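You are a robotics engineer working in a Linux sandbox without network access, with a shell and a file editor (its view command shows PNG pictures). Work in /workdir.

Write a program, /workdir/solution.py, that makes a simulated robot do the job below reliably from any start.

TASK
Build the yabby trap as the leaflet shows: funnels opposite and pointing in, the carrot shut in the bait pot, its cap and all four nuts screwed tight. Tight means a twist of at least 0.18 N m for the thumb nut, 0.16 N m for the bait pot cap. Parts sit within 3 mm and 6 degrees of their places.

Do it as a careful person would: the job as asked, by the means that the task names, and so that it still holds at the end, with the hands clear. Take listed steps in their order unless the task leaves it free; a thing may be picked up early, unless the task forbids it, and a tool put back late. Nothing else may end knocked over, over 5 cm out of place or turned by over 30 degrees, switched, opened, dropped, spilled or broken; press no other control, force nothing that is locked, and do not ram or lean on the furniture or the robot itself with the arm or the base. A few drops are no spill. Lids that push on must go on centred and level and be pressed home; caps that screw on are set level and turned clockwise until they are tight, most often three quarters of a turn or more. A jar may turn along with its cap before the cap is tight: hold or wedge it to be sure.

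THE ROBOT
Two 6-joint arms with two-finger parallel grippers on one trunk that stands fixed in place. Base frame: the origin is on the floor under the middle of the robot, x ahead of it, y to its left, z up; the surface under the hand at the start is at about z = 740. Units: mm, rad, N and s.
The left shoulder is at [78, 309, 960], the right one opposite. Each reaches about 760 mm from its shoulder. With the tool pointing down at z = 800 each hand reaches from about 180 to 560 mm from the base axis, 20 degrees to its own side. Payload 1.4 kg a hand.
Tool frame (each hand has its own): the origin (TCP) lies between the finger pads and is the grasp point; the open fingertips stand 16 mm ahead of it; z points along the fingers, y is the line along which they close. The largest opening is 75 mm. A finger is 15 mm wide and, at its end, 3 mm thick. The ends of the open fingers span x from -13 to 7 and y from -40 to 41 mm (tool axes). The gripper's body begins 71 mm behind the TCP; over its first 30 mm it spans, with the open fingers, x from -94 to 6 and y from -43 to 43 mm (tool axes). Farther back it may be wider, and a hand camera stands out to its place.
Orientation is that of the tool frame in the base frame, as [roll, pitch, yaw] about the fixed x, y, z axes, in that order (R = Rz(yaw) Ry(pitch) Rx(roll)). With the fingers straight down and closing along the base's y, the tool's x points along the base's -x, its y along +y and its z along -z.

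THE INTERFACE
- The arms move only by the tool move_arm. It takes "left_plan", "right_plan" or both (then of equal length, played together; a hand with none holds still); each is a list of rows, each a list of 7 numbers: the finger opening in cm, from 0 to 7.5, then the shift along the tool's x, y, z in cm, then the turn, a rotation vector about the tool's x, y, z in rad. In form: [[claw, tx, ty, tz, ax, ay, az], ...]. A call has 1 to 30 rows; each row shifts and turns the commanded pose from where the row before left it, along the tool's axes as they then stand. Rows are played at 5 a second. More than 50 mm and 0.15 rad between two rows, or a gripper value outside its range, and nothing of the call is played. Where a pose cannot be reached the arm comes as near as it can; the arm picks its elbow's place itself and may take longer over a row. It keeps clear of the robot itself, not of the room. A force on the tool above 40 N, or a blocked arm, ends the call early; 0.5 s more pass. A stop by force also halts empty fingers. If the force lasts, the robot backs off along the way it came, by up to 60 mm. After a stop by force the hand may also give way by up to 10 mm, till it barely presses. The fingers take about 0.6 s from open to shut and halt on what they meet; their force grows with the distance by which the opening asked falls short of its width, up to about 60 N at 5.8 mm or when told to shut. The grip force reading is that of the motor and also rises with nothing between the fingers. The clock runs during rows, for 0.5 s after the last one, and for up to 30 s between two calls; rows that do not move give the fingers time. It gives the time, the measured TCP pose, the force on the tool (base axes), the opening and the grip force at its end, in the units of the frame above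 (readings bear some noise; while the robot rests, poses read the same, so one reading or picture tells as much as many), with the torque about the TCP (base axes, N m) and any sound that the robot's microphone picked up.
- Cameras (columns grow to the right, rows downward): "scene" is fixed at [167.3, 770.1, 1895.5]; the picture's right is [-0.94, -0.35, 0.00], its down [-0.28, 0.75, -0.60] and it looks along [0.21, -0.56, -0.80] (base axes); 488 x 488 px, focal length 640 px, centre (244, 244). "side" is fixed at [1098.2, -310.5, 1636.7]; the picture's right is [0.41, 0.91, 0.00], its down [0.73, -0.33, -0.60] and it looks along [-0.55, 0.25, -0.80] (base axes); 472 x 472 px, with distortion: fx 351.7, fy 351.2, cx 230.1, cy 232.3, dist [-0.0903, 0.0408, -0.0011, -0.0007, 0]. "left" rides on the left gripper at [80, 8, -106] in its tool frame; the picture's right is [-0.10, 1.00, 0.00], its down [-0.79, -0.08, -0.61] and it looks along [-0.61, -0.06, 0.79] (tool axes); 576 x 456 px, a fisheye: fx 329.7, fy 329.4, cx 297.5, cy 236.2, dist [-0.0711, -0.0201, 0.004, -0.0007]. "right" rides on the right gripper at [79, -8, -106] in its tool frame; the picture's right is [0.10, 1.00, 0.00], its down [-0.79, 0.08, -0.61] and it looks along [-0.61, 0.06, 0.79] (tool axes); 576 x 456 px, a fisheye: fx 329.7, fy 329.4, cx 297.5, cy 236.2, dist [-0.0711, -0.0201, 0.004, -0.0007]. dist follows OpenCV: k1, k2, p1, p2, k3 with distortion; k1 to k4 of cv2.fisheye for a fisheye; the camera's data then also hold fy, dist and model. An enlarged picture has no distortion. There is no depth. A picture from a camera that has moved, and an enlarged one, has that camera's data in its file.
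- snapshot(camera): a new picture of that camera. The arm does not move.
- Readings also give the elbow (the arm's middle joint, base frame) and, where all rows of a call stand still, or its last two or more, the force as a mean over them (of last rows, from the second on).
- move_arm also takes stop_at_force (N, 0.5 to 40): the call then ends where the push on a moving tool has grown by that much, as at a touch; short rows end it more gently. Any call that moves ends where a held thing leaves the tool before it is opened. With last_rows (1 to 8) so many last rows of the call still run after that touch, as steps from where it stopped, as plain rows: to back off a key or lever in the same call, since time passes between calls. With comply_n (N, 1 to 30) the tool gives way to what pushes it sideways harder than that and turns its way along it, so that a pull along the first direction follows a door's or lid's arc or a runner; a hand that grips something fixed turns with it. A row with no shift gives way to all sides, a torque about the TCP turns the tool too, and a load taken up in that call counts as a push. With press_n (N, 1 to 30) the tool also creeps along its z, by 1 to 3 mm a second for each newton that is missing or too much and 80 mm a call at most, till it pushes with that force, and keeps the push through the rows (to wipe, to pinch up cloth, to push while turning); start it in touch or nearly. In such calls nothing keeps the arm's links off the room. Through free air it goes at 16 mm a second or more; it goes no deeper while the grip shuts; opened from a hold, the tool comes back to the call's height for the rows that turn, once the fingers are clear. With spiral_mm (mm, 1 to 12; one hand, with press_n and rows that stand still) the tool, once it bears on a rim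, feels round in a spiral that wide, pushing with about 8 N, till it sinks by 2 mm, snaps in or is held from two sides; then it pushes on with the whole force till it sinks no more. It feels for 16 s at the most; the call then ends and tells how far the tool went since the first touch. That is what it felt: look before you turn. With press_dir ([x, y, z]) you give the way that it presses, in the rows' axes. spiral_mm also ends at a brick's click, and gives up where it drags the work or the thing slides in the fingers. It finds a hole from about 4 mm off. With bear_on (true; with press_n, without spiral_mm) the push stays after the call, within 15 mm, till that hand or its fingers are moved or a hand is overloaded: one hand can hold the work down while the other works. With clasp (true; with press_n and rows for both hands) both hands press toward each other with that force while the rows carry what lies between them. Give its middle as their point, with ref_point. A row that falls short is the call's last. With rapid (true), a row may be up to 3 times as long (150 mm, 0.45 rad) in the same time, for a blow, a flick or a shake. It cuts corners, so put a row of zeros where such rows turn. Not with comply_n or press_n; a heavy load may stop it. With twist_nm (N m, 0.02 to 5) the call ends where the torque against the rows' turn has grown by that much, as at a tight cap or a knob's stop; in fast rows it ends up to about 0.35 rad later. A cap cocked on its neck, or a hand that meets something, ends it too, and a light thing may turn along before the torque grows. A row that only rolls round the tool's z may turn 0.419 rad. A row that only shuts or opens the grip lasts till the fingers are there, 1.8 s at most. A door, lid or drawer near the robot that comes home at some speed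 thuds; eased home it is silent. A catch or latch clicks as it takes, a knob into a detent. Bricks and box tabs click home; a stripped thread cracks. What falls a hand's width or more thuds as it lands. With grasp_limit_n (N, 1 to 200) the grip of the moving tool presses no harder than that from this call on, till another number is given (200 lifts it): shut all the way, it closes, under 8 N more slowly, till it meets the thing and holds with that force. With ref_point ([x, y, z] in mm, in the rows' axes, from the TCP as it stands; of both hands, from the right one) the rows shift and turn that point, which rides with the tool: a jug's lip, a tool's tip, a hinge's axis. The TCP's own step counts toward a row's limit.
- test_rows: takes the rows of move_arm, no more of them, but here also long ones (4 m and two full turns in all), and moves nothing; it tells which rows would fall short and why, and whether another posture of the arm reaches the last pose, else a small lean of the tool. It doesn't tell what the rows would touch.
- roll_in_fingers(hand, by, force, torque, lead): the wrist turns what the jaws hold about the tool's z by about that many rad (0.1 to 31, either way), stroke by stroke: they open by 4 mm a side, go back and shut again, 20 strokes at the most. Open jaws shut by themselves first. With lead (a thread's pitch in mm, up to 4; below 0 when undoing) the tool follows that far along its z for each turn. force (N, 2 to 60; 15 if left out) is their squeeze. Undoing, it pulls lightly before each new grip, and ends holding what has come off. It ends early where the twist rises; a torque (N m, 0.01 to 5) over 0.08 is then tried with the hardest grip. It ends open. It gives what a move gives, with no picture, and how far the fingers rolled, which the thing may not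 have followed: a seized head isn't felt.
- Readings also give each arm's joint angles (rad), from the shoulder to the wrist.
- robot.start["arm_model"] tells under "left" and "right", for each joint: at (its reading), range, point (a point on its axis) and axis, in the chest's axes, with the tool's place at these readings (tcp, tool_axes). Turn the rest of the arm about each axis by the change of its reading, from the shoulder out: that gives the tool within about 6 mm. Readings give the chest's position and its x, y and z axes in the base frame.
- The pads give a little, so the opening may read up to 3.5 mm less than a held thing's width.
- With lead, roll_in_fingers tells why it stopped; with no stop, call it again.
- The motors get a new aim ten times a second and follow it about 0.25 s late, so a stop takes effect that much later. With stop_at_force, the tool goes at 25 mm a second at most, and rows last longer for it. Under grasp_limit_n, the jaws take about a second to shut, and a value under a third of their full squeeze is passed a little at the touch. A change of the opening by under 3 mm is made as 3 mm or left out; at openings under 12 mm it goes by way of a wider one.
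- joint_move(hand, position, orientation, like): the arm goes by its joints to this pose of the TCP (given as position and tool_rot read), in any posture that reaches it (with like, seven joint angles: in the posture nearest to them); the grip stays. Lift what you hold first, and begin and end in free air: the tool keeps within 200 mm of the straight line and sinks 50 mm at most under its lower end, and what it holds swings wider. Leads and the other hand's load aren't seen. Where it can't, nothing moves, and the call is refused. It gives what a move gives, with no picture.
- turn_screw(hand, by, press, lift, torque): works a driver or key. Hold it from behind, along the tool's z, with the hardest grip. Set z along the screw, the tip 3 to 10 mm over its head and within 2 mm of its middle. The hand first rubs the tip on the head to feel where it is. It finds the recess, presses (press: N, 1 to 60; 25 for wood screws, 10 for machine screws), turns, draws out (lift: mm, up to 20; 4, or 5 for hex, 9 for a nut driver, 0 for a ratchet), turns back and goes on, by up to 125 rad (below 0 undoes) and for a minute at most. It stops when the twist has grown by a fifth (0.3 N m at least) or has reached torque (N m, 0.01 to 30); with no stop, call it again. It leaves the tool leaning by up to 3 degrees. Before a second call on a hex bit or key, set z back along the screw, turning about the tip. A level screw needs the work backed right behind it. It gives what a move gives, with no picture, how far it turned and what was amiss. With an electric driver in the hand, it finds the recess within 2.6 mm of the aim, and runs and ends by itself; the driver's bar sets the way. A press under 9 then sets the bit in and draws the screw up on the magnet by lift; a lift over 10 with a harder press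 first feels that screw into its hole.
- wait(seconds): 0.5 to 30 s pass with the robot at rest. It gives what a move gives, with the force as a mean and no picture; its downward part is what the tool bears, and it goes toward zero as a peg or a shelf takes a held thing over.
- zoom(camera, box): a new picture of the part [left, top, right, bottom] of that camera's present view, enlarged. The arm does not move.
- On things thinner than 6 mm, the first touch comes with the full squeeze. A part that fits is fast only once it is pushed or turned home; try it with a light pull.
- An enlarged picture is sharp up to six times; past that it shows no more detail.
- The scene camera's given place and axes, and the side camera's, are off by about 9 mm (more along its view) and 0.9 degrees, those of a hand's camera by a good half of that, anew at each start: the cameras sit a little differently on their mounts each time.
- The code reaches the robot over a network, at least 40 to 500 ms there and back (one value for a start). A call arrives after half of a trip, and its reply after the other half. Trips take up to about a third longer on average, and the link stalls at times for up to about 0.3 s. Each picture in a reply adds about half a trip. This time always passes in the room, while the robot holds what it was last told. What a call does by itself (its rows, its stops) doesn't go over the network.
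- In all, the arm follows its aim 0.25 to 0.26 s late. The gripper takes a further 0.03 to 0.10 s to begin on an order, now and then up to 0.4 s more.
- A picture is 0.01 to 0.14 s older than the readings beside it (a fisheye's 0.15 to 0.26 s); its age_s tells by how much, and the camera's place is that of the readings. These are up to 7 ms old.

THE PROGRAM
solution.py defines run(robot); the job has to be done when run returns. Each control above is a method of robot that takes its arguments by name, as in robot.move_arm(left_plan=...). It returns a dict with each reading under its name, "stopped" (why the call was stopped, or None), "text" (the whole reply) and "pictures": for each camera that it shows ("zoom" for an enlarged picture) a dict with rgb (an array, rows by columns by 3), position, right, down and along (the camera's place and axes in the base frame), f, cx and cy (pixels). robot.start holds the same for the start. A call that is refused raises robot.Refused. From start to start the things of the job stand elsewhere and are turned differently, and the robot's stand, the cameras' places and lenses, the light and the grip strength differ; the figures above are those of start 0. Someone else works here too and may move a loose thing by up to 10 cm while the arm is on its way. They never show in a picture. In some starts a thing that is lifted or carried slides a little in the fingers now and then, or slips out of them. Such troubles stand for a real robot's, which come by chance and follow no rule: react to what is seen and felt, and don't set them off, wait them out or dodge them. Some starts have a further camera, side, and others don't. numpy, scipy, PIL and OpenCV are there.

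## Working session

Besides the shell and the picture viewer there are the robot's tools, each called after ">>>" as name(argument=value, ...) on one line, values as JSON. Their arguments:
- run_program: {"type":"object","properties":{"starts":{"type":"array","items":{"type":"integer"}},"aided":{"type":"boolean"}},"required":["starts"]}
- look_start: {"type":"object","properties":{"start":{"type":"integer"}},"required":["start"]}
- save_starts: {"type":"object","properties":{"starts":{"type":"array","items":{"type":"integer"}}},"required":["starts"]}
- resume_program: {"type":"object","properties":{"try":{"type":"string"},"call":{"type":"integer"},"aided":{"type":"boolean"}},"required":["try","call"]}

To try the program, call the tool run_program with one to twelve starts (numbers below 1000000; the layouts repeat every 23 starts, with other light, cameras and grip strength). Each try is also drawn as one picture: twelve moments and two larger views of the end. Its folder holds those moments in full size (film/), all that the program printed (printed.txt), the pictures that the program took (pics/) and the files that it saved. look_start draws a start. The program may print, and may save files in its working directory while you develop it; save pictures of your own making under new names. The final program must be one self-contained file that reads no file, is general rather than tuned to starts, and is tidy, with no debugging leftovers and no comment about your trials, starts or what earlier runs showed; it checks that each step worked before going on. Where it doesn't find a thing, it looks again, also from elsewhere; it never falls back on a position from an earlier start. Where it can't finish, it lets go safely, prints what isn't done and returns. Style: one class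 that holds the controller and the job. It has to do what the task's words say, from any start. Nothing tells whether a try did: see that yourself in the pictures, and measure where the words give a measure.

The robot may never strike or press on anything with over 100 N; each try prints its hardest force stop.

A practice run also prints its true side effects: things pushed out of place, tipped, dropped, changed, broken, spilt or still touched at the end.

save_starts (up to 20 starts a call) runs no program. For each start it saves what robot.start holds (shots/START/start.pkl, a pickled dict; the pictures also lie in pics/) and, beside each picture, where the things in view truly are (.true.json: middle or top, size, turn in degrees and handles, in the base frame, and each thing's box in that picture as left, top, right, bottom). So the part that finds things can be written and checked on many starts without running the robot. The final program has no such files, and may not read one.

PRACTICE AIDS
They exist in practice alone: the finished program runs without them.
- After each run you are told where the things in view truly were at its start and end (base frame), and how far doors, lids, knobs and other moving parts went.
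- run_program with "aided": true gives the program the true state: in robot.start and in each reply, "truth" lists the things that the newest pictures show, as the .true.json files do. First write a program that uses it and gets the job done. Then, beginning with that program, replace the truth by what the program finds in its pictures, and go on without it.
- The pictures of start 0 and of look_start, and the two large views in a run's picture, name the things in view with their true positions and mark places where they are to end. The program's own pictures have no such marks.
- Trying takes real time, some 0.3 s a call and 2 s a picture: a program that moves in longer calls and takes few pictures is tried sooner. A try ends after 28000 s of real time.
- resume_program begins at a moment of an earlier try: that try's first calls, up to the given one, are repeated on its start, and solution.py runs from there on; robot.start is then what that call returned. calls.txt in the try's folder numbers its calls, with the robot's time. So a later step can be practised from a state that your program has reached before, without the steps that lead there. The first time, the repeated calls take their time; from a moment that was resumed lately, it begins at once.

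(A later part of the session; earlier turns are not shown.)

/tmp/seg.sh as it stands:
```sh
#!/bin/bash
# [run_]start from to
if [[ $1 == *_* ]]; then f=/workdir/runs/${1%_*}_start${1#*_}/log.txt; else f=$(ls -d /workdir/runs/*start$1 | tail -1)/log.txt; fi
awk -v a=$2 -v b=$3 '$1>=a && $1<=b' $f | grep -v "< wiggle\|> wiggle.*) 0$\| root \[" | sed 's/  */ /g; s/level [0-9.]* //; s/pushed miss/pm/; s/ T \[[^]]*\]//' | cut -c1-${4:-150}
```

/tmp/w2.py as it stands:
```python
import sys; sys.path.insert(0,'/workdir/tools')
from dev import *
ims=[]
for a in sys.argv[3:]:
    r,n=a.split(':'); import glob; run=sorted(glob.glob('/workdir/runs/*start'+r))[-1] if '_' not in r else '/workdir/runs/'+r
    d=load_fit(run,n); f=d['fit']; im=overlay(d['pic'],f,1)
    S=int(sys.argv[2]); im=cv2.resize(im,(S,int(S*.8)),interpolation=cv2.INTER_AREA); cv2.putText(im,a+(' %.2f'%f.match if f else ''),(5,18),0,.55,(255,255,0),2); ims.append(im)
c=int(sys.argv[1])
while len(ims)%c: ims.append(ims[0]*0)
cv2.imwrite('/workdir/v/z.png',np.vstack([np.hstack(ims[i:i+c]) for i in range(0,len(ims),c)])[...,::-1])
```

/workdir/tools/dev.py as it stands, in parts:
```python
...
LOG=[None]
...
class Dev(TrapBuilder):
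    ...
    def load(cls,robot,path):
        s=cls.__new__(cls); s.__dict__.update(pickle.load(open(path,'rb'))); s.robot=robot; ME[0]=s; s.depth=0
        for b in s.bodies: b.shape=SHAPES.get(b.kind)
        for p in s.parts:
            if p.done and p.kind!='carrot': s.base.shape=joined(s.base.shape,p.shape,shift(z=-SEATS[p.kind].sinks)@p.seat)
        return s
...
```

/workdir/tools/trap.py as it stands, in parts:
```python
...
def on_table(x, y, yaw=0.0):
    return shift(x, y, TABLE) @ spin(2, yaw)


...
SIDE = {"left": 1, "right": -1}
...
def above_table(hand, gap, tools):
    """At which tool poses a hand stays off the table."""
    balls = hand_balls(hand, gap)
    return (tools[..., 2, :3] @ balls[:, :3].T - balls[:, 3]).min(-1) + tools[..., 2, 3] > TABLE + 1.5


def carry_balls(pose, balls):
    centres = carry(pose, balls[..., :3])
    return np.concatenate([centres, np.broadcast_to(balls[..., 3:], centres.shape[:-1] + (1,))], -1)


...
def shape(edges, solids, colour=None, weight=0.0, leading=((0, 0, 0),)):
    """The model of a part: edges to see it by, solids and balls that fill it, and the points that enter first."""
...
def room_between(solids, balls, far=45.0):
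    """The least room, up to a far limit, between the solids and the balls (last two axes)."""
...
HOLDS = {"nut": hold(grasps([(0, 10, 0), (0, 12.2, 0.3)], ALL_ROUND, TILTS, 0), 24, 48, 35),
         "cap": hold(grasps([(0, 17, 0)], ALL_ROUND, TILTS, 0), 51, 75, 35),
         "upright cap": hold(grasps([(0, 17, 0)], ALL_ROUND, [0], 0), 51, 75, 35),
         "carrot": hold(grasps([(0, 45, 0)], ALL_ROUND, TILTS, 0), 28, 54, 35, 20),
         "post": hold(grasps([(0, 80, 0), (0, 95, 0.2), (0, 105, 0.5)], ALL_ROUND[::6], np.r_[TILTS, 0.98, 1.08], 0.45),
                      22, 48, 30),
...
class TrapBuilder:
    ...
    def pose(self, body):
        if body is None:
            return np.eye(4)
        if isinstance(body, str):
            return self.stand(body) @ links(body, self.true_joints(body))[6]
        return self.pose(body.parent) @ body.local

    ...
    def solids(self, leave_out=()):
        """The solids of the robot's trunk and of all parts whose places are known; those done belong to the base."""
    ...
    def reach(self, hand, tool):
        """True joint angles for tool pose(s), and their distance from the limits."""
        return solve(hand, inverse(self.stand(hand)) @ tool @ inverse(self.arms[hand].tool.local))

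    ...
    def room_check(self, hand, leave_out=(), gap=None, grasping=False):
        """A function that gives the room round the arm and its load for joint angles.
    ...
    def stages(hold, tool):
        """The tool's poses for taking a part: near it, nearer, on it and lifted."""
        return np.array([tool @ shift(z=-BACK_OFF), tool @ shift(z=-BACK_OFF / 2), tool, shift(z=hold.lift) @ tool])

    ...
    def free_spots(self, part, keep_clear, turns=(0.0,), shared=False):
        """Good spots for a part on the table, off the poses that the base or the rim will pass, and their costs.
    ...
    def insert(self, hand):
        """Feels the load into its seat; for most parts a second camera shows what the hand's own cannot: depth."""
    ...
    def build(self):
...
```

```bash
cd /workdir; python3 /tmp/x5.py 048; cat > solution.py <<'EOF'
import sys; sys.path.insert(0,'/workdir/tools')
from dev import *
def run(robot):
    s=Dev.load(robot,'/workdir/runs/043_start338/s850.pkl'); s.build()
EOF
grep -n "SETBACK\|> set_aside\|< set_aside\|> lose\|> fetch\|> take" runs/043_start338/log.txt | awk -F: '{print $2}' | awk '$1>=850' | cut -c1-170 | head -20;  grep -n "SETBACK\|> lose\|> haul\|> take rim\|> look_out" runs/043_start334/log.txt | cut -c1-170 | head -40
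```

```text
cap 0 n 1 match 0.57 taps [1] bad 0
 850 1710   > fetch nut
 852 1710    > take nut@627,-586 choice(right tilt 44 at [-4.8  2.8 19.4] goal P(442 115 876 y106 t0) cost 2.51)
 904 1817   < screw SETBACK the fingers missed the nut
 904 1817  < mount SETBACK the fingers missed the nut
 919 1850   < screw SETBACK the fingers missed the nut
 919 1850  < mount SETBACK the fingers missed the nut
 930 1879    > lose nut@442,96 is not seen in its seat
 930 1879   < height_over_seat SETBACK the nut is not seen in its seat
 930 1879  < mount SETBACK the nut is not seen in its seat
 933 1879   > fetch nut
 935 1879    > set_aside nut@467,155 A(1, 4, 4) shared=True
 935 1879    < set_aside False cpu 4
 935 1879   < fetch SETBACK the nut is out of reach
 935 1879  < mount SETBACK the nut is out of reach
 935 1879   > fetch nut
 937 1879    > set_aside nut@467,155 A(1, 4, 4) shared=True
 937 1879    < set_aside False cpu 4
 937 1879   < fetch SETBACK the nut is out of reach
 937 1879  < mount SETBACK the nut is out of reach
 937 1879   > fetch nut
2:   0    0  > look_out left 0.00 0.40
12:   4    4  > look_out left 0.70 0.40
16:   6    8  > look_out right 0.00 0.40
75:  23   13  > look_out right 0.70 0.40
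166:  43   25  > look_out left -0.70 0.25
233:  61   67  > look_out left 0.30 0.30
251:  66   78  > look_out right -0.70 0.25
296:  80  109  > look_out right 0.30 0.30
363:  98  119   > look_out left 1.16 0.36
366: 100  134   > look_out right 0.65 0.48
408: 111  136   > look_out left 0.97 0.59
411: 113  145   > look_out right -0.79 0.22
463: 126  150   > look_out left 0.17 0.33
466: 128  162   > look_out right -0.67 0.47
513: 140  164   > look_out left 0.39 0.51
521: 143  172   > look_out right 0.61 0.42
563: 154  178  < search SETBACK the rim is nowhere to be seen
609: 165  178    > look_out left 1.15 0.33
612: 167  196    > look_out right -0.26 0.55
664: 180  199    > look_out left -0.50 0.51
689: 186  213    > look_out right 0.57 0.55
734: 197  221  > look_out left 0.00 0.40
737: 199  231  > look_out left 0.70 0.40
741: 201  234  > look_out right 0.00 0.40
744: 203  236  > look_out right 0.70 0.40
752: 207  239  > look_out left -0.70 0.25
760: 213  254  > look_out left 0.30 0.30
763: 215  260  > look_out right -0.70 0.25
771: 221  276  > look_out right 0.30 0.30
779: 224  285   > haul base@586,42 ns A(249, 4, 4) A(249,)
1772: 641  969    > take rim@630,-247 choice(right tilt 30 at [ 3.6 -0.  44.3] goal P(328 9 862 y-178 t0) cost 0.82)
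1782: 653  991     > lose rim@657,-246 was missed by the fingers
1784: 653  991    < take SETBACK the rim was missed by the fingers
1785: 653  991   < fetch SETBACK the rim was missed by the fingers
1786: 653  991  < mount SETBACK the rim was missed by the fingers
1813: 659  995    > take rim@678,-254 choice(right tilt 31 at [ 0.6  4.5 43.8] goal P(328 9 862 y-178 t0) cost 1.30)
1819: 664 1006     > lose rim@679,-255 is not where it was
1821: 664 1006    < take SETBACK the rim is not where it was
1822: 664 1006   < fetch SETBACK the rim is not where it was
1823: 664 1006  < mount SETBACK the rim is not where it was
```

>>> resume_program(try="runs/043_start338", call=850)

```text
start 338: the program ran to its end; ended at 2004 s after 116 calls; force stops 0; side effects: none; picture: runs/049_start338/film.png
truly, at the start (base frame, mm): yabby trap base middle [623.0, -22.0, 811.0], turned -84.0 degrees; corner post middle [618.0, 429.0, 796.0], turned -73.0 degrees; mesh wall middle [557.0, 175.0, 800.0], turned 12.0 degrees; corner post middle [374.0, 409.0, 796.0], turned -99.0 degrees; mesh wall middle [546.0, 227.0, 800.0], turned 12.0 degrees; corner post middle [569.0, 480.0, 796.0], turned -84.0 degrees; funnel wall middle [532.0, 289.0, 800.0], turned 12.0 degrees; corner post middle [427.0, 431.0, 796.0], turned -77.0 degrees; funnel wall middle [521.0, 342.0, 800.0], turned 12.0 degrees; carrot chunk middle [476.0, -499.0, 764.0], turned -89.0 degrees; top rim middle [669.0, -311.0, 764.0], turned 180.0 degrees; thumb nut middle [334.0, 80.0, 746.0], turned 10.0 degrees; thumb nut middle [626.0, -583.0, 746.0], turned 155.0 degrees; thumb nut middle [501.0, -255.0, 746.0], turned -56.0 degrees; thumb nut middle [418.0, -22.0, 746.0], turned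 1.0 degrees; bait pot cap middle [370.0, -159.0, 752.0], turned -62.0 degrees
truly, at the end (base frame, mm): yabby trap base middle [327.0, 0.0, 811.0], turned -88.0 degrees; corner post middle [218.0, -115.0, 806.0], turned -177.0 degrees; mesh wall middle [439.0, 4.0, 808.0], turned -88.0 degrees; corner post middle [435.0, 116.0, 806.0], turned -84.0 degrees; mesh wall middle [215.0, -3.0, 808.0], turned -88.0 degrees; corner post middle [442.0, -108.0, 806.0], turned 179.0 degrees; funnel wall middle [330.0, -102.0, 808.0], turned 2.0 degrees; corner post middle [211.0, 109.0, 806.0], turned -89.0 degrees; funnel wall middle [323.0, 103.0, 808.0], turned -178.0 degrees; top rim middle [327.0, 0.0, 886.0], turned -178.0 degrees; thumb nut middle [211.0, 109.0, 876.0], turned -39.0 degrees; thumb nut middle [435.0, 116.0, 876.0], turned -121.0 degrees; thumb nut middle [442.0, -108.0, 876.0], turned -46.0 degrees; thumb nut middle [218.0, -115.0, 876.0], turned 23.0 degrees; bait pot cap middle [327.0, 0.0, 791.0], turned -151.0 degrees; wall rack middle [541.0, 253.0, 755.0], turned 12.0 degrees
The trap is built.
```

```bash
cd /workdir; python3 /tmp/x5.py 049; cat > /tmp/y8.py <<'EOF'
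import sys,glob; sys.path.insert(0,'/workdir/tools')
from dev import *
import dev; dev.LOG[0]=open('/dev/null','w')
s=Dev.load(None,'/workdir/runs/043_start338/s850.pkl')
nut=[p for p in s.parts if p.kind=='nut' and not p.done][0]
base=s.pose(s.base); print(base[:3,3], s.pose(s.rack)[:3,3])
spots,costs=s.free_spots(nut,base[None],np.arange(-2,3)*.4,True)
print(len(spots))
for y in range(260,-261,-20):
    row=''
    for x in range(140,561,20):
        nut.local=on_table(x,y,0.)
        if room_between(s.solids([nut]),carry_balls(nut.local,nut.shape.balls))<0: row+='#'; continue
        ok=False
        for hold in (HOLDS['nut'],):
            for hand in SIDE:
                taking=s.stages(hold,nut.local@hold.grasps); j,m=s.reach(hand,taking); good=(m.min(0)>.02)&above_table(hand,hold.opening,taking[2])
                if good.any():
                    r=s.room_check(hand,[nut],hold.opening,grasping=True)(j[:,good]).min(0)
                    ok|=(r>1).any()
        row+='o' if ok else '.'
    print('%5d'%y,row)
EOF
time python3 /tmp/y8.py
```

```text
nut 44 n 1 match 0.98 taps [1] bad 0
[332.5   0.1 740.1] [550.  254.7 740. ]
100
  260 .....ooooooooooo######
  240 .....ooooooooooo######
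  220 .....ooooooooooo######
  200 .....ooooooooooo######
  180 .....oooooooooooo#####
  160 .....ooooooooooo.#####
  140 ........o#############
  120 ...##############ooooo
  100 ...##############ooooo
   80 ...##############o.ooo
   60 ...##############o.ooo
   40 ...##############..ooo
   20 ...##############..ooo
    0 ...##############..ooo
  -20 ...##############..ooo
  -40 ...##############..ooo
  -60 ...##############o.ooo
  -80 ...##############o.ooo
 -100 ...##############..ooo
 -120 ...##############ooooo
 -140 ...########oooo.oooooo
 -160 .....ooooooooooooooooo
 -180 .....ooooooooooooooooo
 -200 .....ooooooooooooooooo
 -220 .....ooooooooooooooooo
 -240 .....ooooooooooooooooo
 -260 .....ooooooooooooooooo
real	0m18.443s
user	0m18.259s
sys	0m0.304s
```

```bash
cd /workdir; grep " rim " runs/043_start334/log.txt | awk '$1<200' | sed 's/  */ /g' | cut -c1-130 | head -40; /tmp/seg.sh 043_334 639 668 150 | grep -v " nut \| base "
```

```text
 10 13 fit 11 right rim match 0.03 level 0.03 n 200 surprise 3.5 stout -0.0 move [ 0. 0. 13. 6.5 -18.9 0.4] LOW
 10 13 fit 12 right rim match 0.03 level 0.03 n 196 surprise 2.7 stout 0.0 move [ -0. 0. 8.3 2.2 -16.7 -0.1] LOW
 10 13 fit 13 right rim match 0.01 level 0.01 n 195 surprise 2.6 stout 0.3 move [ -0. 0. -1.3 2.9 -19.8 -0.1] LOW
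 11 13 fit 14 right rim match 0.10 level 0.10 n 171 surprise 2.8 stout 0.5 move [ -0. 0. 11.5 -2.9 -13.2 -0.1] LOW
 11 13 fit 15 right rim match 0.12 level 0.12 n 173 surprise 2.1 stout 0.3 move [ -0. 0. -0.4 -5.1 -14.1 -0.2] LOW
 11 13 fit 16 right rim match 0.12 level 0.12 n 187 surprise 2.3 stout -0.3 move [ 0. 0. -8.7 -9.1 -7.3 0.4] LOW
 12 13 fit 17 right rim match 0.16 level 0.16 n 349 surprise 3.2 stout 0.2 move [-0.1 -0. 14.4 13.2 7.9 -0.8] LOW
 12 13 fit 18 right rim match 0.16 level 0.16 n 340 surprise 2.0 stout 0.3 move [-0.1 -0. 2.9 14.7 -1.1 -1. ] LOW
 12 13 fit 19 right rim match 0.17 level 0.17 n 346 surprise 2.6 stout 0.1 move [ 0.1 -0.1 -8.7 15. -8.7 0.8] LOW
 26 25 fit 38 right rim match 0.18 level 0.18 n 251 surprise 3.7 stout 0.4 move [ 0.2 0.7 13.8 -3. -1.3 7.7] LOW
 26 25 fit 39 right rim match 0.19 level 0.19 n 264 surprise 3.1 stout 0.4 move [ -0. 0.7 2.9 -3.6 -10.9 7.2] LOW
 26 25 fit 40 right rim match 0.18 level 0.18 n 255 surprise 3.3 stout 0.4 move [ 0.4 0.7 -9.2 -3. 0.1 7.9] LOW
 27 25 fit 41 right rim match 0.20 level 0.20 n 220 surprise 2.8 stout 0.4 move [ 0. -0. 14.6 8. 4.9 -0.3] LOW
 27 25 fit 42 right rim match 0.20 level 0.20 n 222 surprise 1.3 stout 0.3 move [ 0. -0. 3.1 9.1 -0.9 -0.2] LOW
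 27 25 fit 43 right rim match 0.20 level 0.19 n 220 surprise 1.9 stout 0.5 move [-0.1 -0. -8.1 8.3 -3.9 -0.4] LOW
 31 25 fit 49 scene rim match 0.07 level 0.07 n 279 surprise 1.0 stout 0.1 move [ 0. 0.1 1. 9.1 -1.5 -0. ] LOW
 31 25 fit 50 scene rim match 0.06 level 0.06 n 279 surprise 1.4 stout -0.2 move [-0. -0. -4.4 12.7 -2.7 0. ] LOW
 31 25 fit 51 scene rim match 0.07 level 0.07 n 277 surprise 0.9 stout -0.5 move [-0. 0. -2.7 3.8 -3.3 0.2] LOW
 32 25 fit 52 scene rim match 0.19 level 0.19 n 275 surprise 4.9 stout 1.2 move [ 0. 0.4 -3. -49.1 -13.7 1.5] LOW
 32 25 fit 53 scene rim match 0.21 level 0.21 n 273 surprise 4.6 stout 0.6 move [ 0. 0.2 -11.1 -47.4 -3.7 0.7] LOW
 32 25 fit 54 scene rim match 0.07 level 0.07 n 220 surprise 1.1 stout -0.4 move [ 0. -0. -2.3 9.9 -2.1 -0.4] LOW
 33 25 fit 55 scene rim match 0.10 level 0.09 n 198 surprise 1.3 stout -0.3 move [ 0. 0. -2.6 0.3 -8.6 0.1] LOW
 33 25 fit 56 scene rim match 0.18 level 0.18 n 197 surprise 2.5 stout 0.4 move [ 0.1 0.1 3.3 -25.4 -0.9 -0.2] LOW
 33 25 fit 57 scene rim match 0.23 level 0.23 n 186 surprise 4.7 stout 1.0 move [ 0.1 0.1 -9.2 -28.4 -27.8 -0.3] LOW
 34 25 fit 58 scene rim match 0.11 level 0.11 n 245 surprise 2.0 stout -0.5 move [ 0. -0. 0.2 -2.9 -18.2 0.3] LOW
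 34 25 fit 59 scene rim match 0.26 level 0.27 n 239 surprise 4.6 stout 0.6 move [ 0.2 0.1 3.5 -19.5 -41.9 1.7] LOW
 34 25 fit 60 scene rim match 0.31 level 0.31 n 249 surprise 4.9 stout 0.8 move [ 0.2 0.1 -8.3 -35.8 -35.9 1.1] LOW
 42 25 fit 82 side rim match 0.22 level 0.22 n 204 surprise 3.0 stout 0.4 move [ 0.1 0.1 14.3 13.7 -0.6 1.7] LOW
 42 25 fit 83 side rim match 0.22 level 0.22 n 207 surprise 1.5 stout 0.3 move [ 0.1 0. 2.8 12.9 -0.5 1.4] LOW
 42 25 fit 84 side rim match 0.23 level 0.23 n 204 surprise 2.2 stout 0.5 move [ 0. 0. -8.5 12.1 -5.4 1.3] LOW
 46 45 fit 89 left rim match 0.06 level 0.06 n 231 surprise 3.0 stout 0.3 move [ -0. -0. -0.4 -20.9 -15.7 0. ] LOW
 46 45 fit 90 left rim match 0.10 level 0.10 n 238 surprise 2.1 stout 0.0 move [ -0. -0. -0.9 -19.8 -2. -0.2] LOW
 46 45 fit 91 left rim match 0.08 level 0.08 n 263 surprise 1.4 stout -0.3 move [ 0. 0. -6.2 -4.3 4.1 0.1] LOW
 47 45 fit 92 left rim match 0.16 level 0.16 n 251 surprise 2.7 stout 0.0 move [ 0. 0. 11.3 -8.6 9.7 0.1] LOW
 47 45 fit 93 left rim match 0.17 level 0.17 n 255 surprise 1.8 stout -0.2 move [ 0. 0. -0.2 -6.6 11.3 0.1] LOW
 47 45 fit 94 left rim match 0.12 level 0.12 n 236 surprise 3.1 stout 0.2 move [ -0. 0. -8.4 -15.4 -17.1 0. ] LOW
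 52 56 fit 102 left rim match 0.06 level 0.06 n 241 surprise 3.1 stout 0.2 move [-0. -0. 12.1 18.5 1.2 -0.1] LOW
 52 56 fit 103 left rim match 0.08 level 0.08 n 238 surprise 2.6 stout 0.2 move [ -0. -0. 3.2 16.4 -11.9 -0. ] LOW
 52 56 fit 104 left rim match 0.09 level 0.08 n 240 surprise 3.0 stout 0.1 move [ -0. -0. -7.5 16. -14.7 -0. ] LOW
 57 67 fit 109 left rim match 0.42 level 0.41 n 229 surprise 2.7 stout 0.8 move [ 0. 0. 4.9 51.8 13.4 0.1] LOW
 639 969 fit 901 left funnel wall match 0.69 n 33 surprise 1.2 stout -0.1 move [ 0. -0.2 0.2 0. -0. -0.8]
 639 969 fit 902 left funnel wall match 0.70 n 33 surprise 0.9 stout -0.0 move [ 0. -0.2 0.4 0. -0.2 -0.7]
 639 969 fit 903 left funnel wall match 0.70 n 33 surprise 0.4 stout 0.0 move [ 0. -0.1 0.4 0. -0.6 -0.4]
 639 969 < height_over_seat -0.80 
 639 969 SAVED s639
 639 969 > mount rim
 639 969 > fetch rim
 639 969 > recheck
 641 969 fit 906 scene rim match 0.97 n 78 surprise 3.3 stout 0.0 move [ 0. 0. -0.1 1.3 0.4 0.6]
 641 969 fit 907 side rim match 0.99 n 74 surprise 0.4 stout 0.1 move [-0. 0. 0. -0.2 -0.1 -0.2]
 641 969 > search
 641 969 > take rim@630,-247 choice(right tilt 30 at [ 3.6 -0. 44.3] goal P(328 9 862 y-178 t0) cost 0.82)
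 641 969 > go right P(597 -250 836 y-177 t30) P(612 -249 810 y-177 t30) P(627 -248 784 y-177 t30) P(627 -248 814 y-177 t30)
 644 979 fit 916 right rim match 0.95 n 185 surprise 2.1 stout 0.2 move [ 0.1 0. -0.2 1.1 1.3 0.4]
 647 983 fit 917 right rim match 0.62 n 175 surprise 4.5 stout 0.5 move [-0. -0.1 -0.4 0.9 -0.8 -2. ]
 647 983 fit 918 right rim match 0.63 n 174 surprise 2.7 stout 0.6 move [-0. -0.1 -0.5 0.5 -0.9 -2.1]
 647 983 fit 919 right rim match 0.86 n 179 surprise 3.0 stout 0.6 move [ 0. -0.1 -0.5 -13.1 -0.8 -2.1]
 650 986 fit 920 right rim match 0.58 n 175 surprise 3.6 stout 0.5 move [-0. -0.1 -0.4 0.7 -0.3 -1.4]
 650 986 fit 921 right rim match 0.58 n 175 surprise 2.2 stout 0.5 move [-0. -0.1 -0.6 -0.6 -0.3 -1.5]
 650 986 fit 922 right rim match 0.86 n 172 surprise 3.2 stout 0.5 move [ -0. -0. -0.6 -14.8 -0.2 -1.5]
 653 991 grip 0 r tcp [ 666.3 -245.8 801.1] lag [ 0 81 15 43 -11 0] F [-3.7, -0.6, 11.4] gap 0.0 44.3
 653 991 > lose rim@657,-246 was missed by the fingers
 653 991 < lose the rim was missed by the fingers 
 653 991 < take SETBACK the rim was missed by the fingers
 653 991 < fetch SETBACK the rim was missed by the fingers
 653 991 < mount SETBACK the rim was missed by the fingers
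 653 991 > recover
 654 993 grip 48 r tcp [ 670.6 -241.5 801.4] lag [-8 72 29 55 2 5] F [-5.5, 1.3, 8.0] gap 48.5 0.1
 655 995 > search
 655 995 > look scene
 656 995 > confirm scene rim@657,-246 [676.50 -260.50 776.00] 1.57 0.00
 657 995 fit 924 scene rim match 0.99 n 246 surprise 3.0 stout 0.7 move [-0. 0. 12.9 6.3 -1.7 0.7]
 657 995 fit 925 scene rim match 0.99 n 244 surprise 2.1 stout 0.7 move [-0. 0.1 1.4 5.8 -2.9 0.7]
 657 995 fit 926 scene rim match 0.99 n 243 surprise 2.7 stout 0.7 move [ 0. 0.1 -10. 5.1 -4. 0.7]
 657 995 < confirm True 
 657 995 > mount rim
 657 995 > fetch rim
 657 995 > recheck
 659 995 fit 929 scene rim match 0.99 n 82 surprise 0.2 stout 0.1 move [-0. 0. -0. 0.1 -0. 0. ]
 659 995 fit 930 side rim match 0.96 n 44 surprise 2.2 stout 0.1 move [-0. 0. 0.1 0.7 -1.1 -0.1]
 659 995 > search
 659 995 > take rim@678,-254 choice(right tilt 31 at [ 0.6 4.5 43.8] goal P(328 9 862 y-178 t0) cost 1.30)
 659 995 > go right P(645 -245 835 y86 t31) P(660 -250 809 y86 t31) P(674 -254 784 y86 t31) P(674 -254 814 y86 t31)
 661 1002 fit 939 right rim match 0.90 n 187 surprise 2.8 stout 0.0 move [-0.2 0.1 -0.3 -1.7 -1.6 0.9]
 664 1006 fit 940 right rim match 0.33 n 163 surprise 0.8 stout 0.2 move [ 0. -0. -0.1 -0.2 0.1 -0.1] LOW
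 664 1006 fit 941 right rim match 0.35 n 164 surprise 1.1 stout 0.4 move [ 0. -0.1 -0.2 -1.1 -0.4 -0.5] LOW
 664 1006 fit 942 right rim match 0.57 n 173 surprise 3.2 stout 1.4 move [ 0. -0.1 -0.7 -3. -12.7 -1.6]
 664 1006 > lose rim@679,-255 is not where it was
 664 1006 < lose the rim is not where it was 
 664 1006 < take SETBACK the rim is not where it was
 664 1006 < fetch SETBACK the rim is not where it was
 664 1006 < mount SETBACK the rim is not where it was
 664 1006 > recover
 665 1009 > search
 665 1009 > look scene
 666 1009 > confirm scene rim@679,-255 [715.50 -260.50 776.00] 1.57 0.00
 667 1009 fit 944 scene rim match 0.99 n 251 surprise 2.6 stout 0.6 move [ 0. 0. 12.3 4.7 -3.1 0.3]
 667 1009 fit 945 scene rim match 0.99 n 253 surprise 1.4 stout 0.6 move [-0. 0. 0.8 4. -4. 0.3]
 667 1009 fit 946 scene rim match 0.99 n 250 surprise 2.4 stout 0.6 move [ 0. 0. -10.6 3.1 -4.7 0.4]
 667 1009 < confirm True 
 667 1009 > mount rim
 667 1009 > fetch rim
 667 1009 > recheck
```

```bash
cd /workdir; grep " rim match 0.[5-9]" runs/043_start334/log.txt | awk '$1<300' | sed 's/  */ /g' | cut -c1-130 | head; grep -B3 "confirm True" runs/043_start334/log.txt | grep "> confirm.*rim" | head -3; grep "> confirm.*rim" runs/043_start334/log.txt | awk '$1<200' | sed 's/  */ /g' | cut -c1-90 | tail -22;  /tmp/seg.sh 043_334 667 690 150 | grep -v " nut \| base " | tail -22; python3 /tmp/w2.py 3 430 043_start334:916 043_start334:919 043_start334:922 043_start334:939 043_start334:942 043_start334:925
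```

```text
 57 67 fit 110 left rim match 0.53 level 0.53 n 234 surprise 5.2 stout 0.4 move [ 0.1 0.4 -6.8 57.6 4.7 3. ]
 197 221 fit 398 side rim match 0.98 level 0.97 n 173 surprise 4.6 stout 0.5 move [ -0.1 -0. 14.1 -0.3 -28. -1.7]
 197 221 fit 399 side rim match 0.98 level 0.97 n 173 surprise 3.9 stout 0.5 move [ -0.1 -0. 2.7 -5.8 -27.4 -1.7]
 197 221 fit 400 side rim match 0.98 level 0.97 n 174 surprise 4.1 stout 0.5 move [ -0.1 0. -8.8 -11.1 -25.7 -1.6]
 226 285 fit 419 scene rim match 0.98 level 0.97 n 78 surprise 2.6 stout 0.1 move [ 0.1 0. -0.1 0.9 0.4 0.6]
 226 285 fit 420 side rim match 0.99 level 0.97 n 35 surprise 0.3 stout -0.0 move [-0. 0. 0. -0.1 -0.1 -0.1]
 242 320 fit 447 scene rim match 0.98 level 0.97 n 78 surprise 2.6 stout 0.1 move [ 0.1 0. -0.1 0.9 0.4 0.6]
 242 320 fit 448 side rim match 0.99 level 0.96 n 35 surprise 0.3 stout -0.0 move [-0. 0. 0. -0.1 -0.1 -0.1]
 258 346 fit 475 scene rim match 0.97 level 0.96 n 78 surprise 2.6 stout 0.1 move [ 0.1 0. -0.1 0.9 0.4 0.6]
 258 346 fit 476 side rim match 0.97 level 0.95 n 38 surprise 0.4 stout 0.1 move [-0. 0. 0. -0.2 -0.1 -0.2]
 163 178 > confirm right rim@0,3 [421.50 -325.00 776.00] 3.14 0.00
 164 178 > confirm right rim@0,3 [625.50 -427.00 776.00] 3.14 0.00
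 169 199 > confirm right rim@0,3 [631.50 -418.00 776.00] 3.14 0.00
 170 199 > confirm right rim@0,3 [360.00 -64.00 776.00] 1.57 0.00
 172 199 > confirm scene rim@0,3 [360.00 72.50 776.00] 3.14 0.00
 173 199 > confirm scene rim@0,3 [405.00 -35.50 776.00] 3.14 0.00
 174 199 > confirm scene rim@0,3 [475.50 -296.50 776.00] 1.57 0.00
 175 199 > confirm scene rim@0,3 [685.50 -401.50 776.00] 1.57 0.00
 177 199 > confirm side rim@0,3 [430.02 331.67 776.00] 0.85 0.00
 178 199 > confirm side rim@0,3 [631.50 -433.00 776.00] 3.14 0.00
 179 199 > confirm side rim@0,3 [420.00 -328.00 776.00] 3.14 0.00
 182 213 > confirm left rim@0,3 [627.00 -382.00 776.00] 2.36 0.00
 183 213 > confirm left rim@0,3 [423.00 -281.50 776.00] 2.36 0.00
 184 213 > confirm left rim@0,3 [357.00 -29.50 776.00] 2.36 0.00
 185 213 > confirm left rim@0,3 [313.50 77.00 776.00] 1.57 0.00
 188 221 > confirm right rim@0,3 [630.00 -428.50 776.00] 3.14 0.00
 190 221 > confirm scene rim@0,3 [685.50 -401.50 776.00] 0.79 0.00
 191 221 > confirm scene rim@0,3 [360.00 72.50 776.00] 3.14 0.00
 192 221 > confirm scene rim@0,3 [406.50 -35.50 776.00] 3.14 0.00
 193 221 > confirm scene rim@0,3 [475.50 -296.50 776.00] 1.57 0.00
 195 221 > confirm side rim@0,3 [420.00 -328.00 776.00] 3.14 0.00
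 196 221 > confirm side rim@0,3 [624.00 -274.00 776.00] 3.14 0.00
 669 1009 > search
 669 1009 > take rim@719,-256 choice(right tilt 41 at [ 0.6 5.8 42.9] goal P(328 9 862 y-178 t0) cost 1.73)
 669 1009 > go right P(675 -246 828 y84 t41) P(694 -251 806 y84 t41) P(713 -256 783 y84 t41) P(713 -256 813 y84 t41)
 671 1012 fit 959 right rim match 0.92 n 171 surprise 1.9 stout 0.1 move [-0. 0. -0.2 -0.8 -0.9 -0.1]
 674 1016 fit 960 right rim match 0.60 n 160 surprise 4.7 stout 0.3 move [-0.2 -0.1 0.2 -0.3 -2.3 0.5]
 674 1016 fit 961 right rim match 0.81 n 162 surprise 2.6 stout 0.7 move [-0.1 0. -0.1 -0.9 -3.9 -0. ]
 677 1019 fit 962 right rim match 0.82 n 160 surprise 1.1 stout 0.7 move [ 0.1 -0. 0. 0.2 -0.1 -0.3]
 680 1022 grip 0 r tcp [ 718.3 -256.7 781.3] lag [ 3 4 -3 10 4 0] F [-5.7, -0.3, -0.3] gap 25.2 56.8
 681 1024 < fetch rim@715,-257 
 681 1024 > insert right
 681 1024 > go right P(327 4 949 y175 t41) P(327 4 924 y175 t41) P(327 4 904 y175 t41)
 682 1030 > view left [rim@328,7 base@327,9] [327.7 9. 882.2] [200 450] [P(327 4 924 y175 t41) P(327 4 904 y175 t41)]
 683 1034 < view True 
 683 1034 > aim_at right P(328 9 894 y-178 t0) [left]
 684 1034 fit 966 left rim match 0.82 n 216 surprise 0.7 stout 0.3 move [ 0.3 0. 0.3 -0.3 0.4 0.6]
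 685 1034 fit 968 left rim match 0.77 n 186 surprise 3.1 stout 1.7 move [ 0.1 0.1 0.2 0.3 0.1 -0.1]
 686 1034 fit 970 left rim match 0.88 n 175 surprise 1.7 stout 1.2 move [-0.1 -0. -0.1 -0.1 -0.1 0.1]
 687 1034 fit 972 left rim match 0.85 n 104 surprise 1.8 stout 0.6 move [-0.1 0. -0. -0. 0.1 0.1]
 688 1034 fit 974 left rim match 0.82 n 56 surprise 1.3 stout 0.5 move [-0. -0. -0. -0.1 0.1 -0. ]
 688 1034 < aim_at True 
 689 1037 > aim_at right P(327 9 882 y-178 t0) [left right]
 690 1037 fit 978 left rim match 0.80 n 220 surprise 0.5 stout 0.3 move [ 0. 0. -0.1 -0.2 -0.1 0. ]
```

View /workdir/v/z.png

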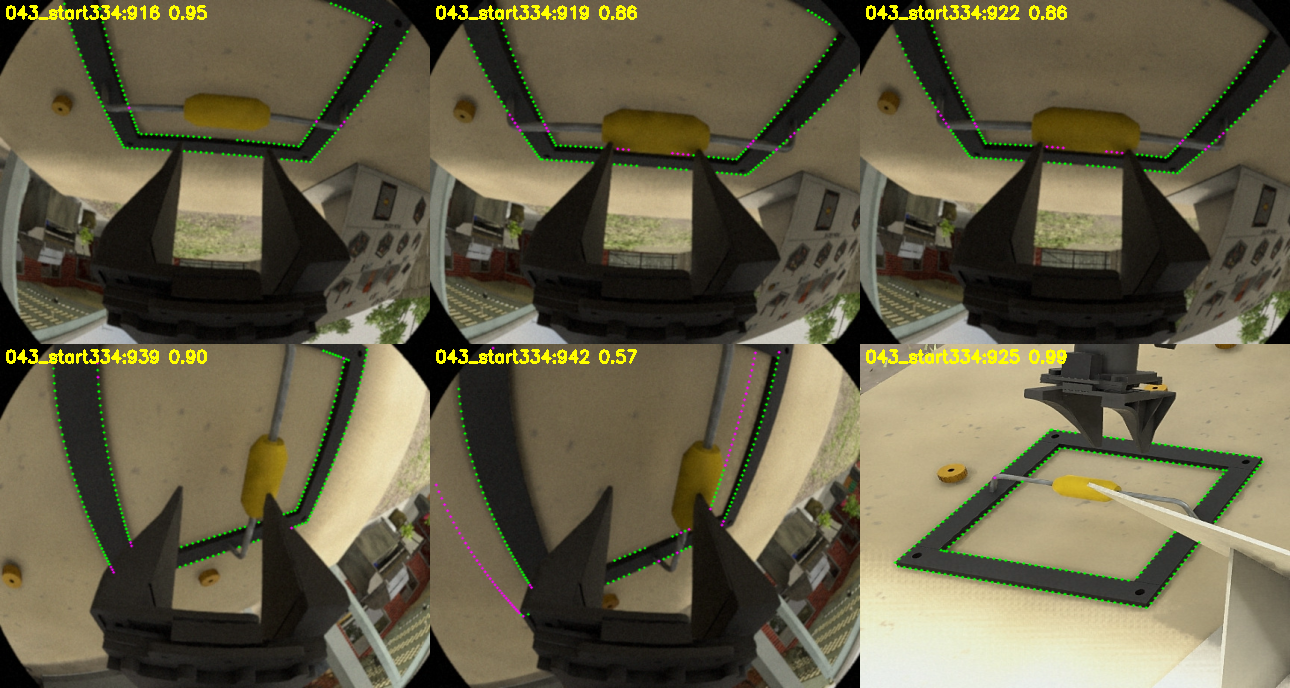

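```bash
cd /workdir; wc -l src/*; cat src/d_find.py
```

```text
   539 src/a_geometry.py
   379 src/b_vision.py
   469 src/c_core.py
   203 src/d_find.py
   278 src/e_handle.py
   289 src/f_fit.py
   146 src/g_job.py
  2303 total

    # -------------------------------------------------------------- finding the parts

    def missing(self, kind=None):
        return [part for part in self.parts if not part.known and kind in (None, part.kind)
                and part is not self.leaflet]

    def suppose(self, camera, part, point, yaw, tilt):
        """Believes a part to rest on the table or in the base, with its mark on a camera's line of sight to a point.

        The mark of a part that has toppled is its middle.
        """
        sign, eye = MARKS[part.kind], self.pose(self.cameras[camera])[:3, 3]
        height, posture, sigmas = sign.height, tilted(part.kind, tilt), np.array(sign.sigmas)
        if tilt:
            height, sigmas[2] = TOPPLING[part.kind][1], 0.26
        if self.base.known and np.abs(carry(inverse(self.pose(self.base)), [point])[0, :2]).max() < 127:
            posture, sigmas = shift(z=7) @ posture, sigmas + [0.08, 0.08, 0, 0, 0, 3]
        x, y, _ = eye + (point - eye) * (TABLE + (posture @ shift(z=height))[2, 3] - eye[2]) / (point - eye)[2]
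        self.rebase(part, None, on_table(x, y, yaw) @ posture, sigmas, inverse(posture))
        pose = self.relation(self.cameras[camera], part)[0]
        across = np.linalg.svd([inverse(pose)[:3, 3] - [0, 0, height]])[2][1:] @ adjoint(shift(z=-height))[3:]
        self.learn(self.cameras[camera], part, pose, across.T @ across / sign.doubt ** 2)

    def is_new(self, picture, part, point, yaw, tilt):
        """Whether a part with its mark at a point would be in plain view, and not be one of those known."""
        camera, place = picture["camera"], on_table(*point[:2], yaw) @ tilted(part.kind, tilt)
        eye = self.pose(self.cameras[camera])
        points = carry(inverse(eye), np.vstack([point, carry(place, part.shape.edges[:, 0])]))
        scenery = self.scenery(camera, part, eye)
        shown = in_picture(picture, points) & ~hidden(points, scenery.solids, scenery.balls)
        farthest, apart = 830 if part.kind == "rim" else 750, 0 if tilt or part.strayed and part.kind in ROUND else 18
        return (shown[0] and shown.mean() > 0.6 and min(out_from(hand, place) for hand in SIDE) < farthest
                and room_between(self.solids(), np.c_[[point], 0]) > apart)

    def confirm(self, camera, part, point, yaw, tilt):
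        """Tests a guess in an enlarged picture; a part that fits is known from then on."""
        hint, trials = part.local, []
        self.suppose(camera, part, point, yaw, tilt)
        picture = self.close_up(camera, self.outline(part), 3 * MARKS[part.kind].doubt + 8)
        postures = [(yaw, tilt)] if tilt else [(yaw + turn, 0.0) for turn in MARKS[part.kind].yaws]
        if part.strayed and part.kind == "carrot":
            postures += [(turn, PI / 2) for turn in ALL_ROUND[::2]]
        for posture in postures:
            self.suppose(camera, part, point, *posture)
            fit = self.match(picture, part)
            trials.append((proof(fit, part.kind, tilt > 0) - 0.03 * (posture[1] - tilt), posture, fit))
        merit, posture, fit = max(trials, key=lambda trial: trial[:2])
        if merit < MARKS[part.kind].least:
            part.local = hint
            return False
        self.suppose(camera, part, point, *posture)
        self.learn(self.cameras[camera], part, fit.seen, fit.information)
        part.known = True
        return True

    def seek_wall(self, picture, wall):
        """Seeks a wall round the place where it fell, by the edges that the other walls do not account for."""
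        hint, trials = wall.local, []
        others = [self.match(picture, part) for part in self.parts if part.known and "wall" in part.kind]
        taken = np.vstack([fit.pixels for fit in others if fit is not None] + [(-9, -9)])
        for along, across, lean in itertools.product((-40, 40), range(-45, 46, 15), (-0.4, -0.2, 0, 0.2, 0.4)):
            guess = hint @ shift(along, across, 16) @ spin(0, lean)
            self.rebase(wall, None, guess, ASKEW)
            fit = self.match(picture, wall)
            if fit is not None:
                new = length(fit.pixels[:, None] - taken).min(1) > 5
                trials.append((fit.agrees @ new - (1 - fit.agrees).sum() - 0.3 * fit.surprise ** 2, guess, fit))
        merit, guess, fit = max(trials, default=(0, hint, None), key=lambda trial: trial[0])
        wall.local = hint
        if merit > 24:
            self.rebase(wall, None, guess, ASKEW)
            self.learn(self.cameras[picture["camera"]], wall, fit.seen, fit.information)
            wall.known = True

    def fill_rack(self):
        """Believes the walls to stand in the rack, the mesh walls first and the funnels facing away from them."""
        for wall, slot in zip([part for part in self.parts if "wall" in part.kind], RACK_SLOTS):
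            self.rebase(wall, self.rack, slot, RACKED)
            wall.known = True

    def orient_rack(self):
        """Turns the rack round if the pictures of the survey show the funnels on its other side."""
        rings = RACK_SLOTS[2:] @ shift(0, 10, WALL_HEIGHT / 2) @ spin(0, PI / 2)
        funnels, shown = carry(rings, np.c_[circle(29), np.zeros(24)]), np.zeros(2)
        for (picture, eye), way in itertools.product(self.views, (0, 1)):
            points = carry(inverse(eye) @ self.pose(self.rack) @ spin(2, way * PI), funnels)
            shown[way] += likeness(sample(picture, picture["rgb"], points), "orange")[in_picture(picture, points)].sum()
        if shown[1] > shown[0]:
            self.rebase(self.rack, None, self.pose(self.rack) @ spin(2, PI), [1e-4, 1e-4, 0.01, 3, 3, 0.05])
            self.fill_rack()

    def find_leaflet(self):
        """Seeks the leaflet, which has to be kept clear of, behind the rack in the pictures of the survey."""
        leaflet, guess, best = self.leaflet, self.pose(self.rack) @ shift(265, -155), 0.62
        spread = np.diag(np.square([0.005, 0.005, 0.15, 70, 70, 5]))
        for picture, eye in self.views:
            if in_picture(picture, carry(inverse(eye) @ guess, leaflet.shape.edges[:, 0])).mean() > 0.7:
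                fit = fit_edges(picture, leaflet.shape, inverse(eye) @ guess, spread, OPEN_VIEW)
                if fit is not None and fit.match > best:
                    leaflet.local, leaflet.known, best = eye @ fit.pose, True, fit.match

    def look(self, camera):
        """Takes a picture, gets the camera's bearings from the base, and tries what may be a missing part."""
        picture = self.picture(camera)
        if self.base.known:
            self.measure(picture, self.base, 0.55)
        for kind in MARKS:
            eye, rates = self.relation(None, self.cameras[camera])
            sure = np.trace(rates[:3] @ self.covariance @ rates[:3].T) < 0.016 ** 2
            if not self.missing(kind) or not (sure or kind == "base"):
                continue
            failures, strayed = 0, self.missing(kind)[0].strayed
            alike = [(self.pose(part) @ part.shape.solids[0][0], part.shape.solids[0][1]) for part in self.parts
                     if part.known and part.kind in (*ROUND, "base") and kind in ROUND]
            for guess in guesses(picture, eye, kind, alike, strayed):
                if self.missing(kind) and failures < 4 + 2 * strayed and self.is_new(picture, self.missing(kind)[0], *guess):
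                    failures += not self.confirm(camera, self.missing(kind)[0], *guess)
            if kind == "rack" and self.rack.known:
                self.fill_rack()
        for part in self.missing():
            if part.strayed and "wall" in part.kind and camera in SIDE:
                self.seek_wall(picture, part)
        if sure and self.table_depth is None:
            self.views.append((dict(picture, features={}), eye))

    def look_out(self, hand, bearing, pitch):
        """Looks over the table from high up, at a bearing from the shoulder that counts outward."""
        side = SIDE[hand]
        pose = shift(60, 300 * side) @ spin(2, bearing * side) @ shift(130 + 280 * pitch, 0, 990 + 200 * pitch)
        if self.arms[hand].load is None:
            self.arms[hand].claw = 75.0
            if self.travel(hand, pose @ spin(1, -pitch) @ DOWN):
                self.look(hand)

    def look_from_outside(self):
        for camera in sorted(set(self.cameras) - set(SIDE)):
            self.look(camera)

    def search(self, kind=None):
        """Looks, from one place after another, until no part (of a kind) is missing."""
        for camera in sorted(self.cameras, key=lambda camera: camera in SIDE):
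            if self.missing(kind):
                self.look(camera)
        for round_ in range(16):
            if not self.missing(kind):
                return
            hint = self.missing(kind)[0].local
            hands = sorted((hand for hand in SIDE if self.arms[hand].load is None), key=lambda hand: out_from(hand, hint))
            if round_ % 4 == 3 or not hands:
                self.look_from_outside()
            elif round_ % 4 < 2 and hint[2, 3]:
                hand = hands[0] if round_ < 8 else hands[-1]
                tools = self.viewpoints(hand, hint[:3, 3], (270, 420))[0]
                self.arms[hand].claw = 75.0
                if any(self.travel(hand, tool) for tool in tools[:4]):
                    self.look(hand)
            else:
                for hand in hands:
                    self.look_out(hand, self.random.uniform(-0.8, 1.2), self.random.uniform(0.2, 0.6))
        if self.missing(kind):
            raise Setback(f"the {self.missing(kind)[0].kind} is nowhere to be seen")

    def recheck(self):
        """Finds the loose parts again that the fixed cameras show to have gone, and rights those that have toppled."""
        pictures = [self.picture(camera) for camera in sorted(set(self.cameras) - set(SIDE))]
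        for part in self.parts:
            if part.known and part.parent is None and part.kind in HOLDS:
                fits = [(self.match(picture, part), picture["camera"]) for picture in pictures]
                fits = [(fit.match, camera) for fit, camera in fits if fit is not None]
                if fits and max(fits)[0] < 0.5 and not any(self.see(camera, part) for _, camera in fits):
                    print(f"Setback: {self.lose(part, 'has been moved')}.")
        self.search()
        for part in self.parts * 2:
            if part.kind in TOPPLING and part.parent is None and self.pose(part)[2, 2] < 0.7:
                self.turn_over(part)

    def calibrate(self, hand):
        """Looks at the base from postures that differ widely, to learn the errors of an arm."""
        joints = self.viewpoints(hand, carry(self.pose(self.base), [(0, 0, 40)])[0], (250, 450))[1]
        visited = [self.true_joints(hand)]
        for _ in range(2 if len(joints) else 0):
            visited.append(joints[np.argmax(length(joints[:, None] - visited).min(1))])
            if self.travel(hand, self.stand(hand) @ links(hand, visited[-1])[6] @ self.arms[hand].tool.local):
                self.look(hand)

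    def survey(self):
        """Finds the parts and the table's edge, and calibrates the arms and cameras on the way."""
        for hand, arm in self.arms.items():
            self.measure(dict(self.lenses[hand], camera=hand), arm.tool)
            self.look_out(hand, 0.0, 0.4)
            self.look_out(hand, 0.7, 0.4)
        self.look_from_outside()
        self.search("base")
        for hand in SIDE:
            self.look_out(hand, -0.7, 0.25)
            self.calibrate(hand)
            self.look_out(hand, 0.3, 0.3)
        self.search()
        self.orient_rack()
        self.find_leaflet()
        things = np.vstack([self.outline(part) for part in self.parts if part is not self.leaflet])
        self.table_depth, self.views = table_depth(self.views, things), []
```

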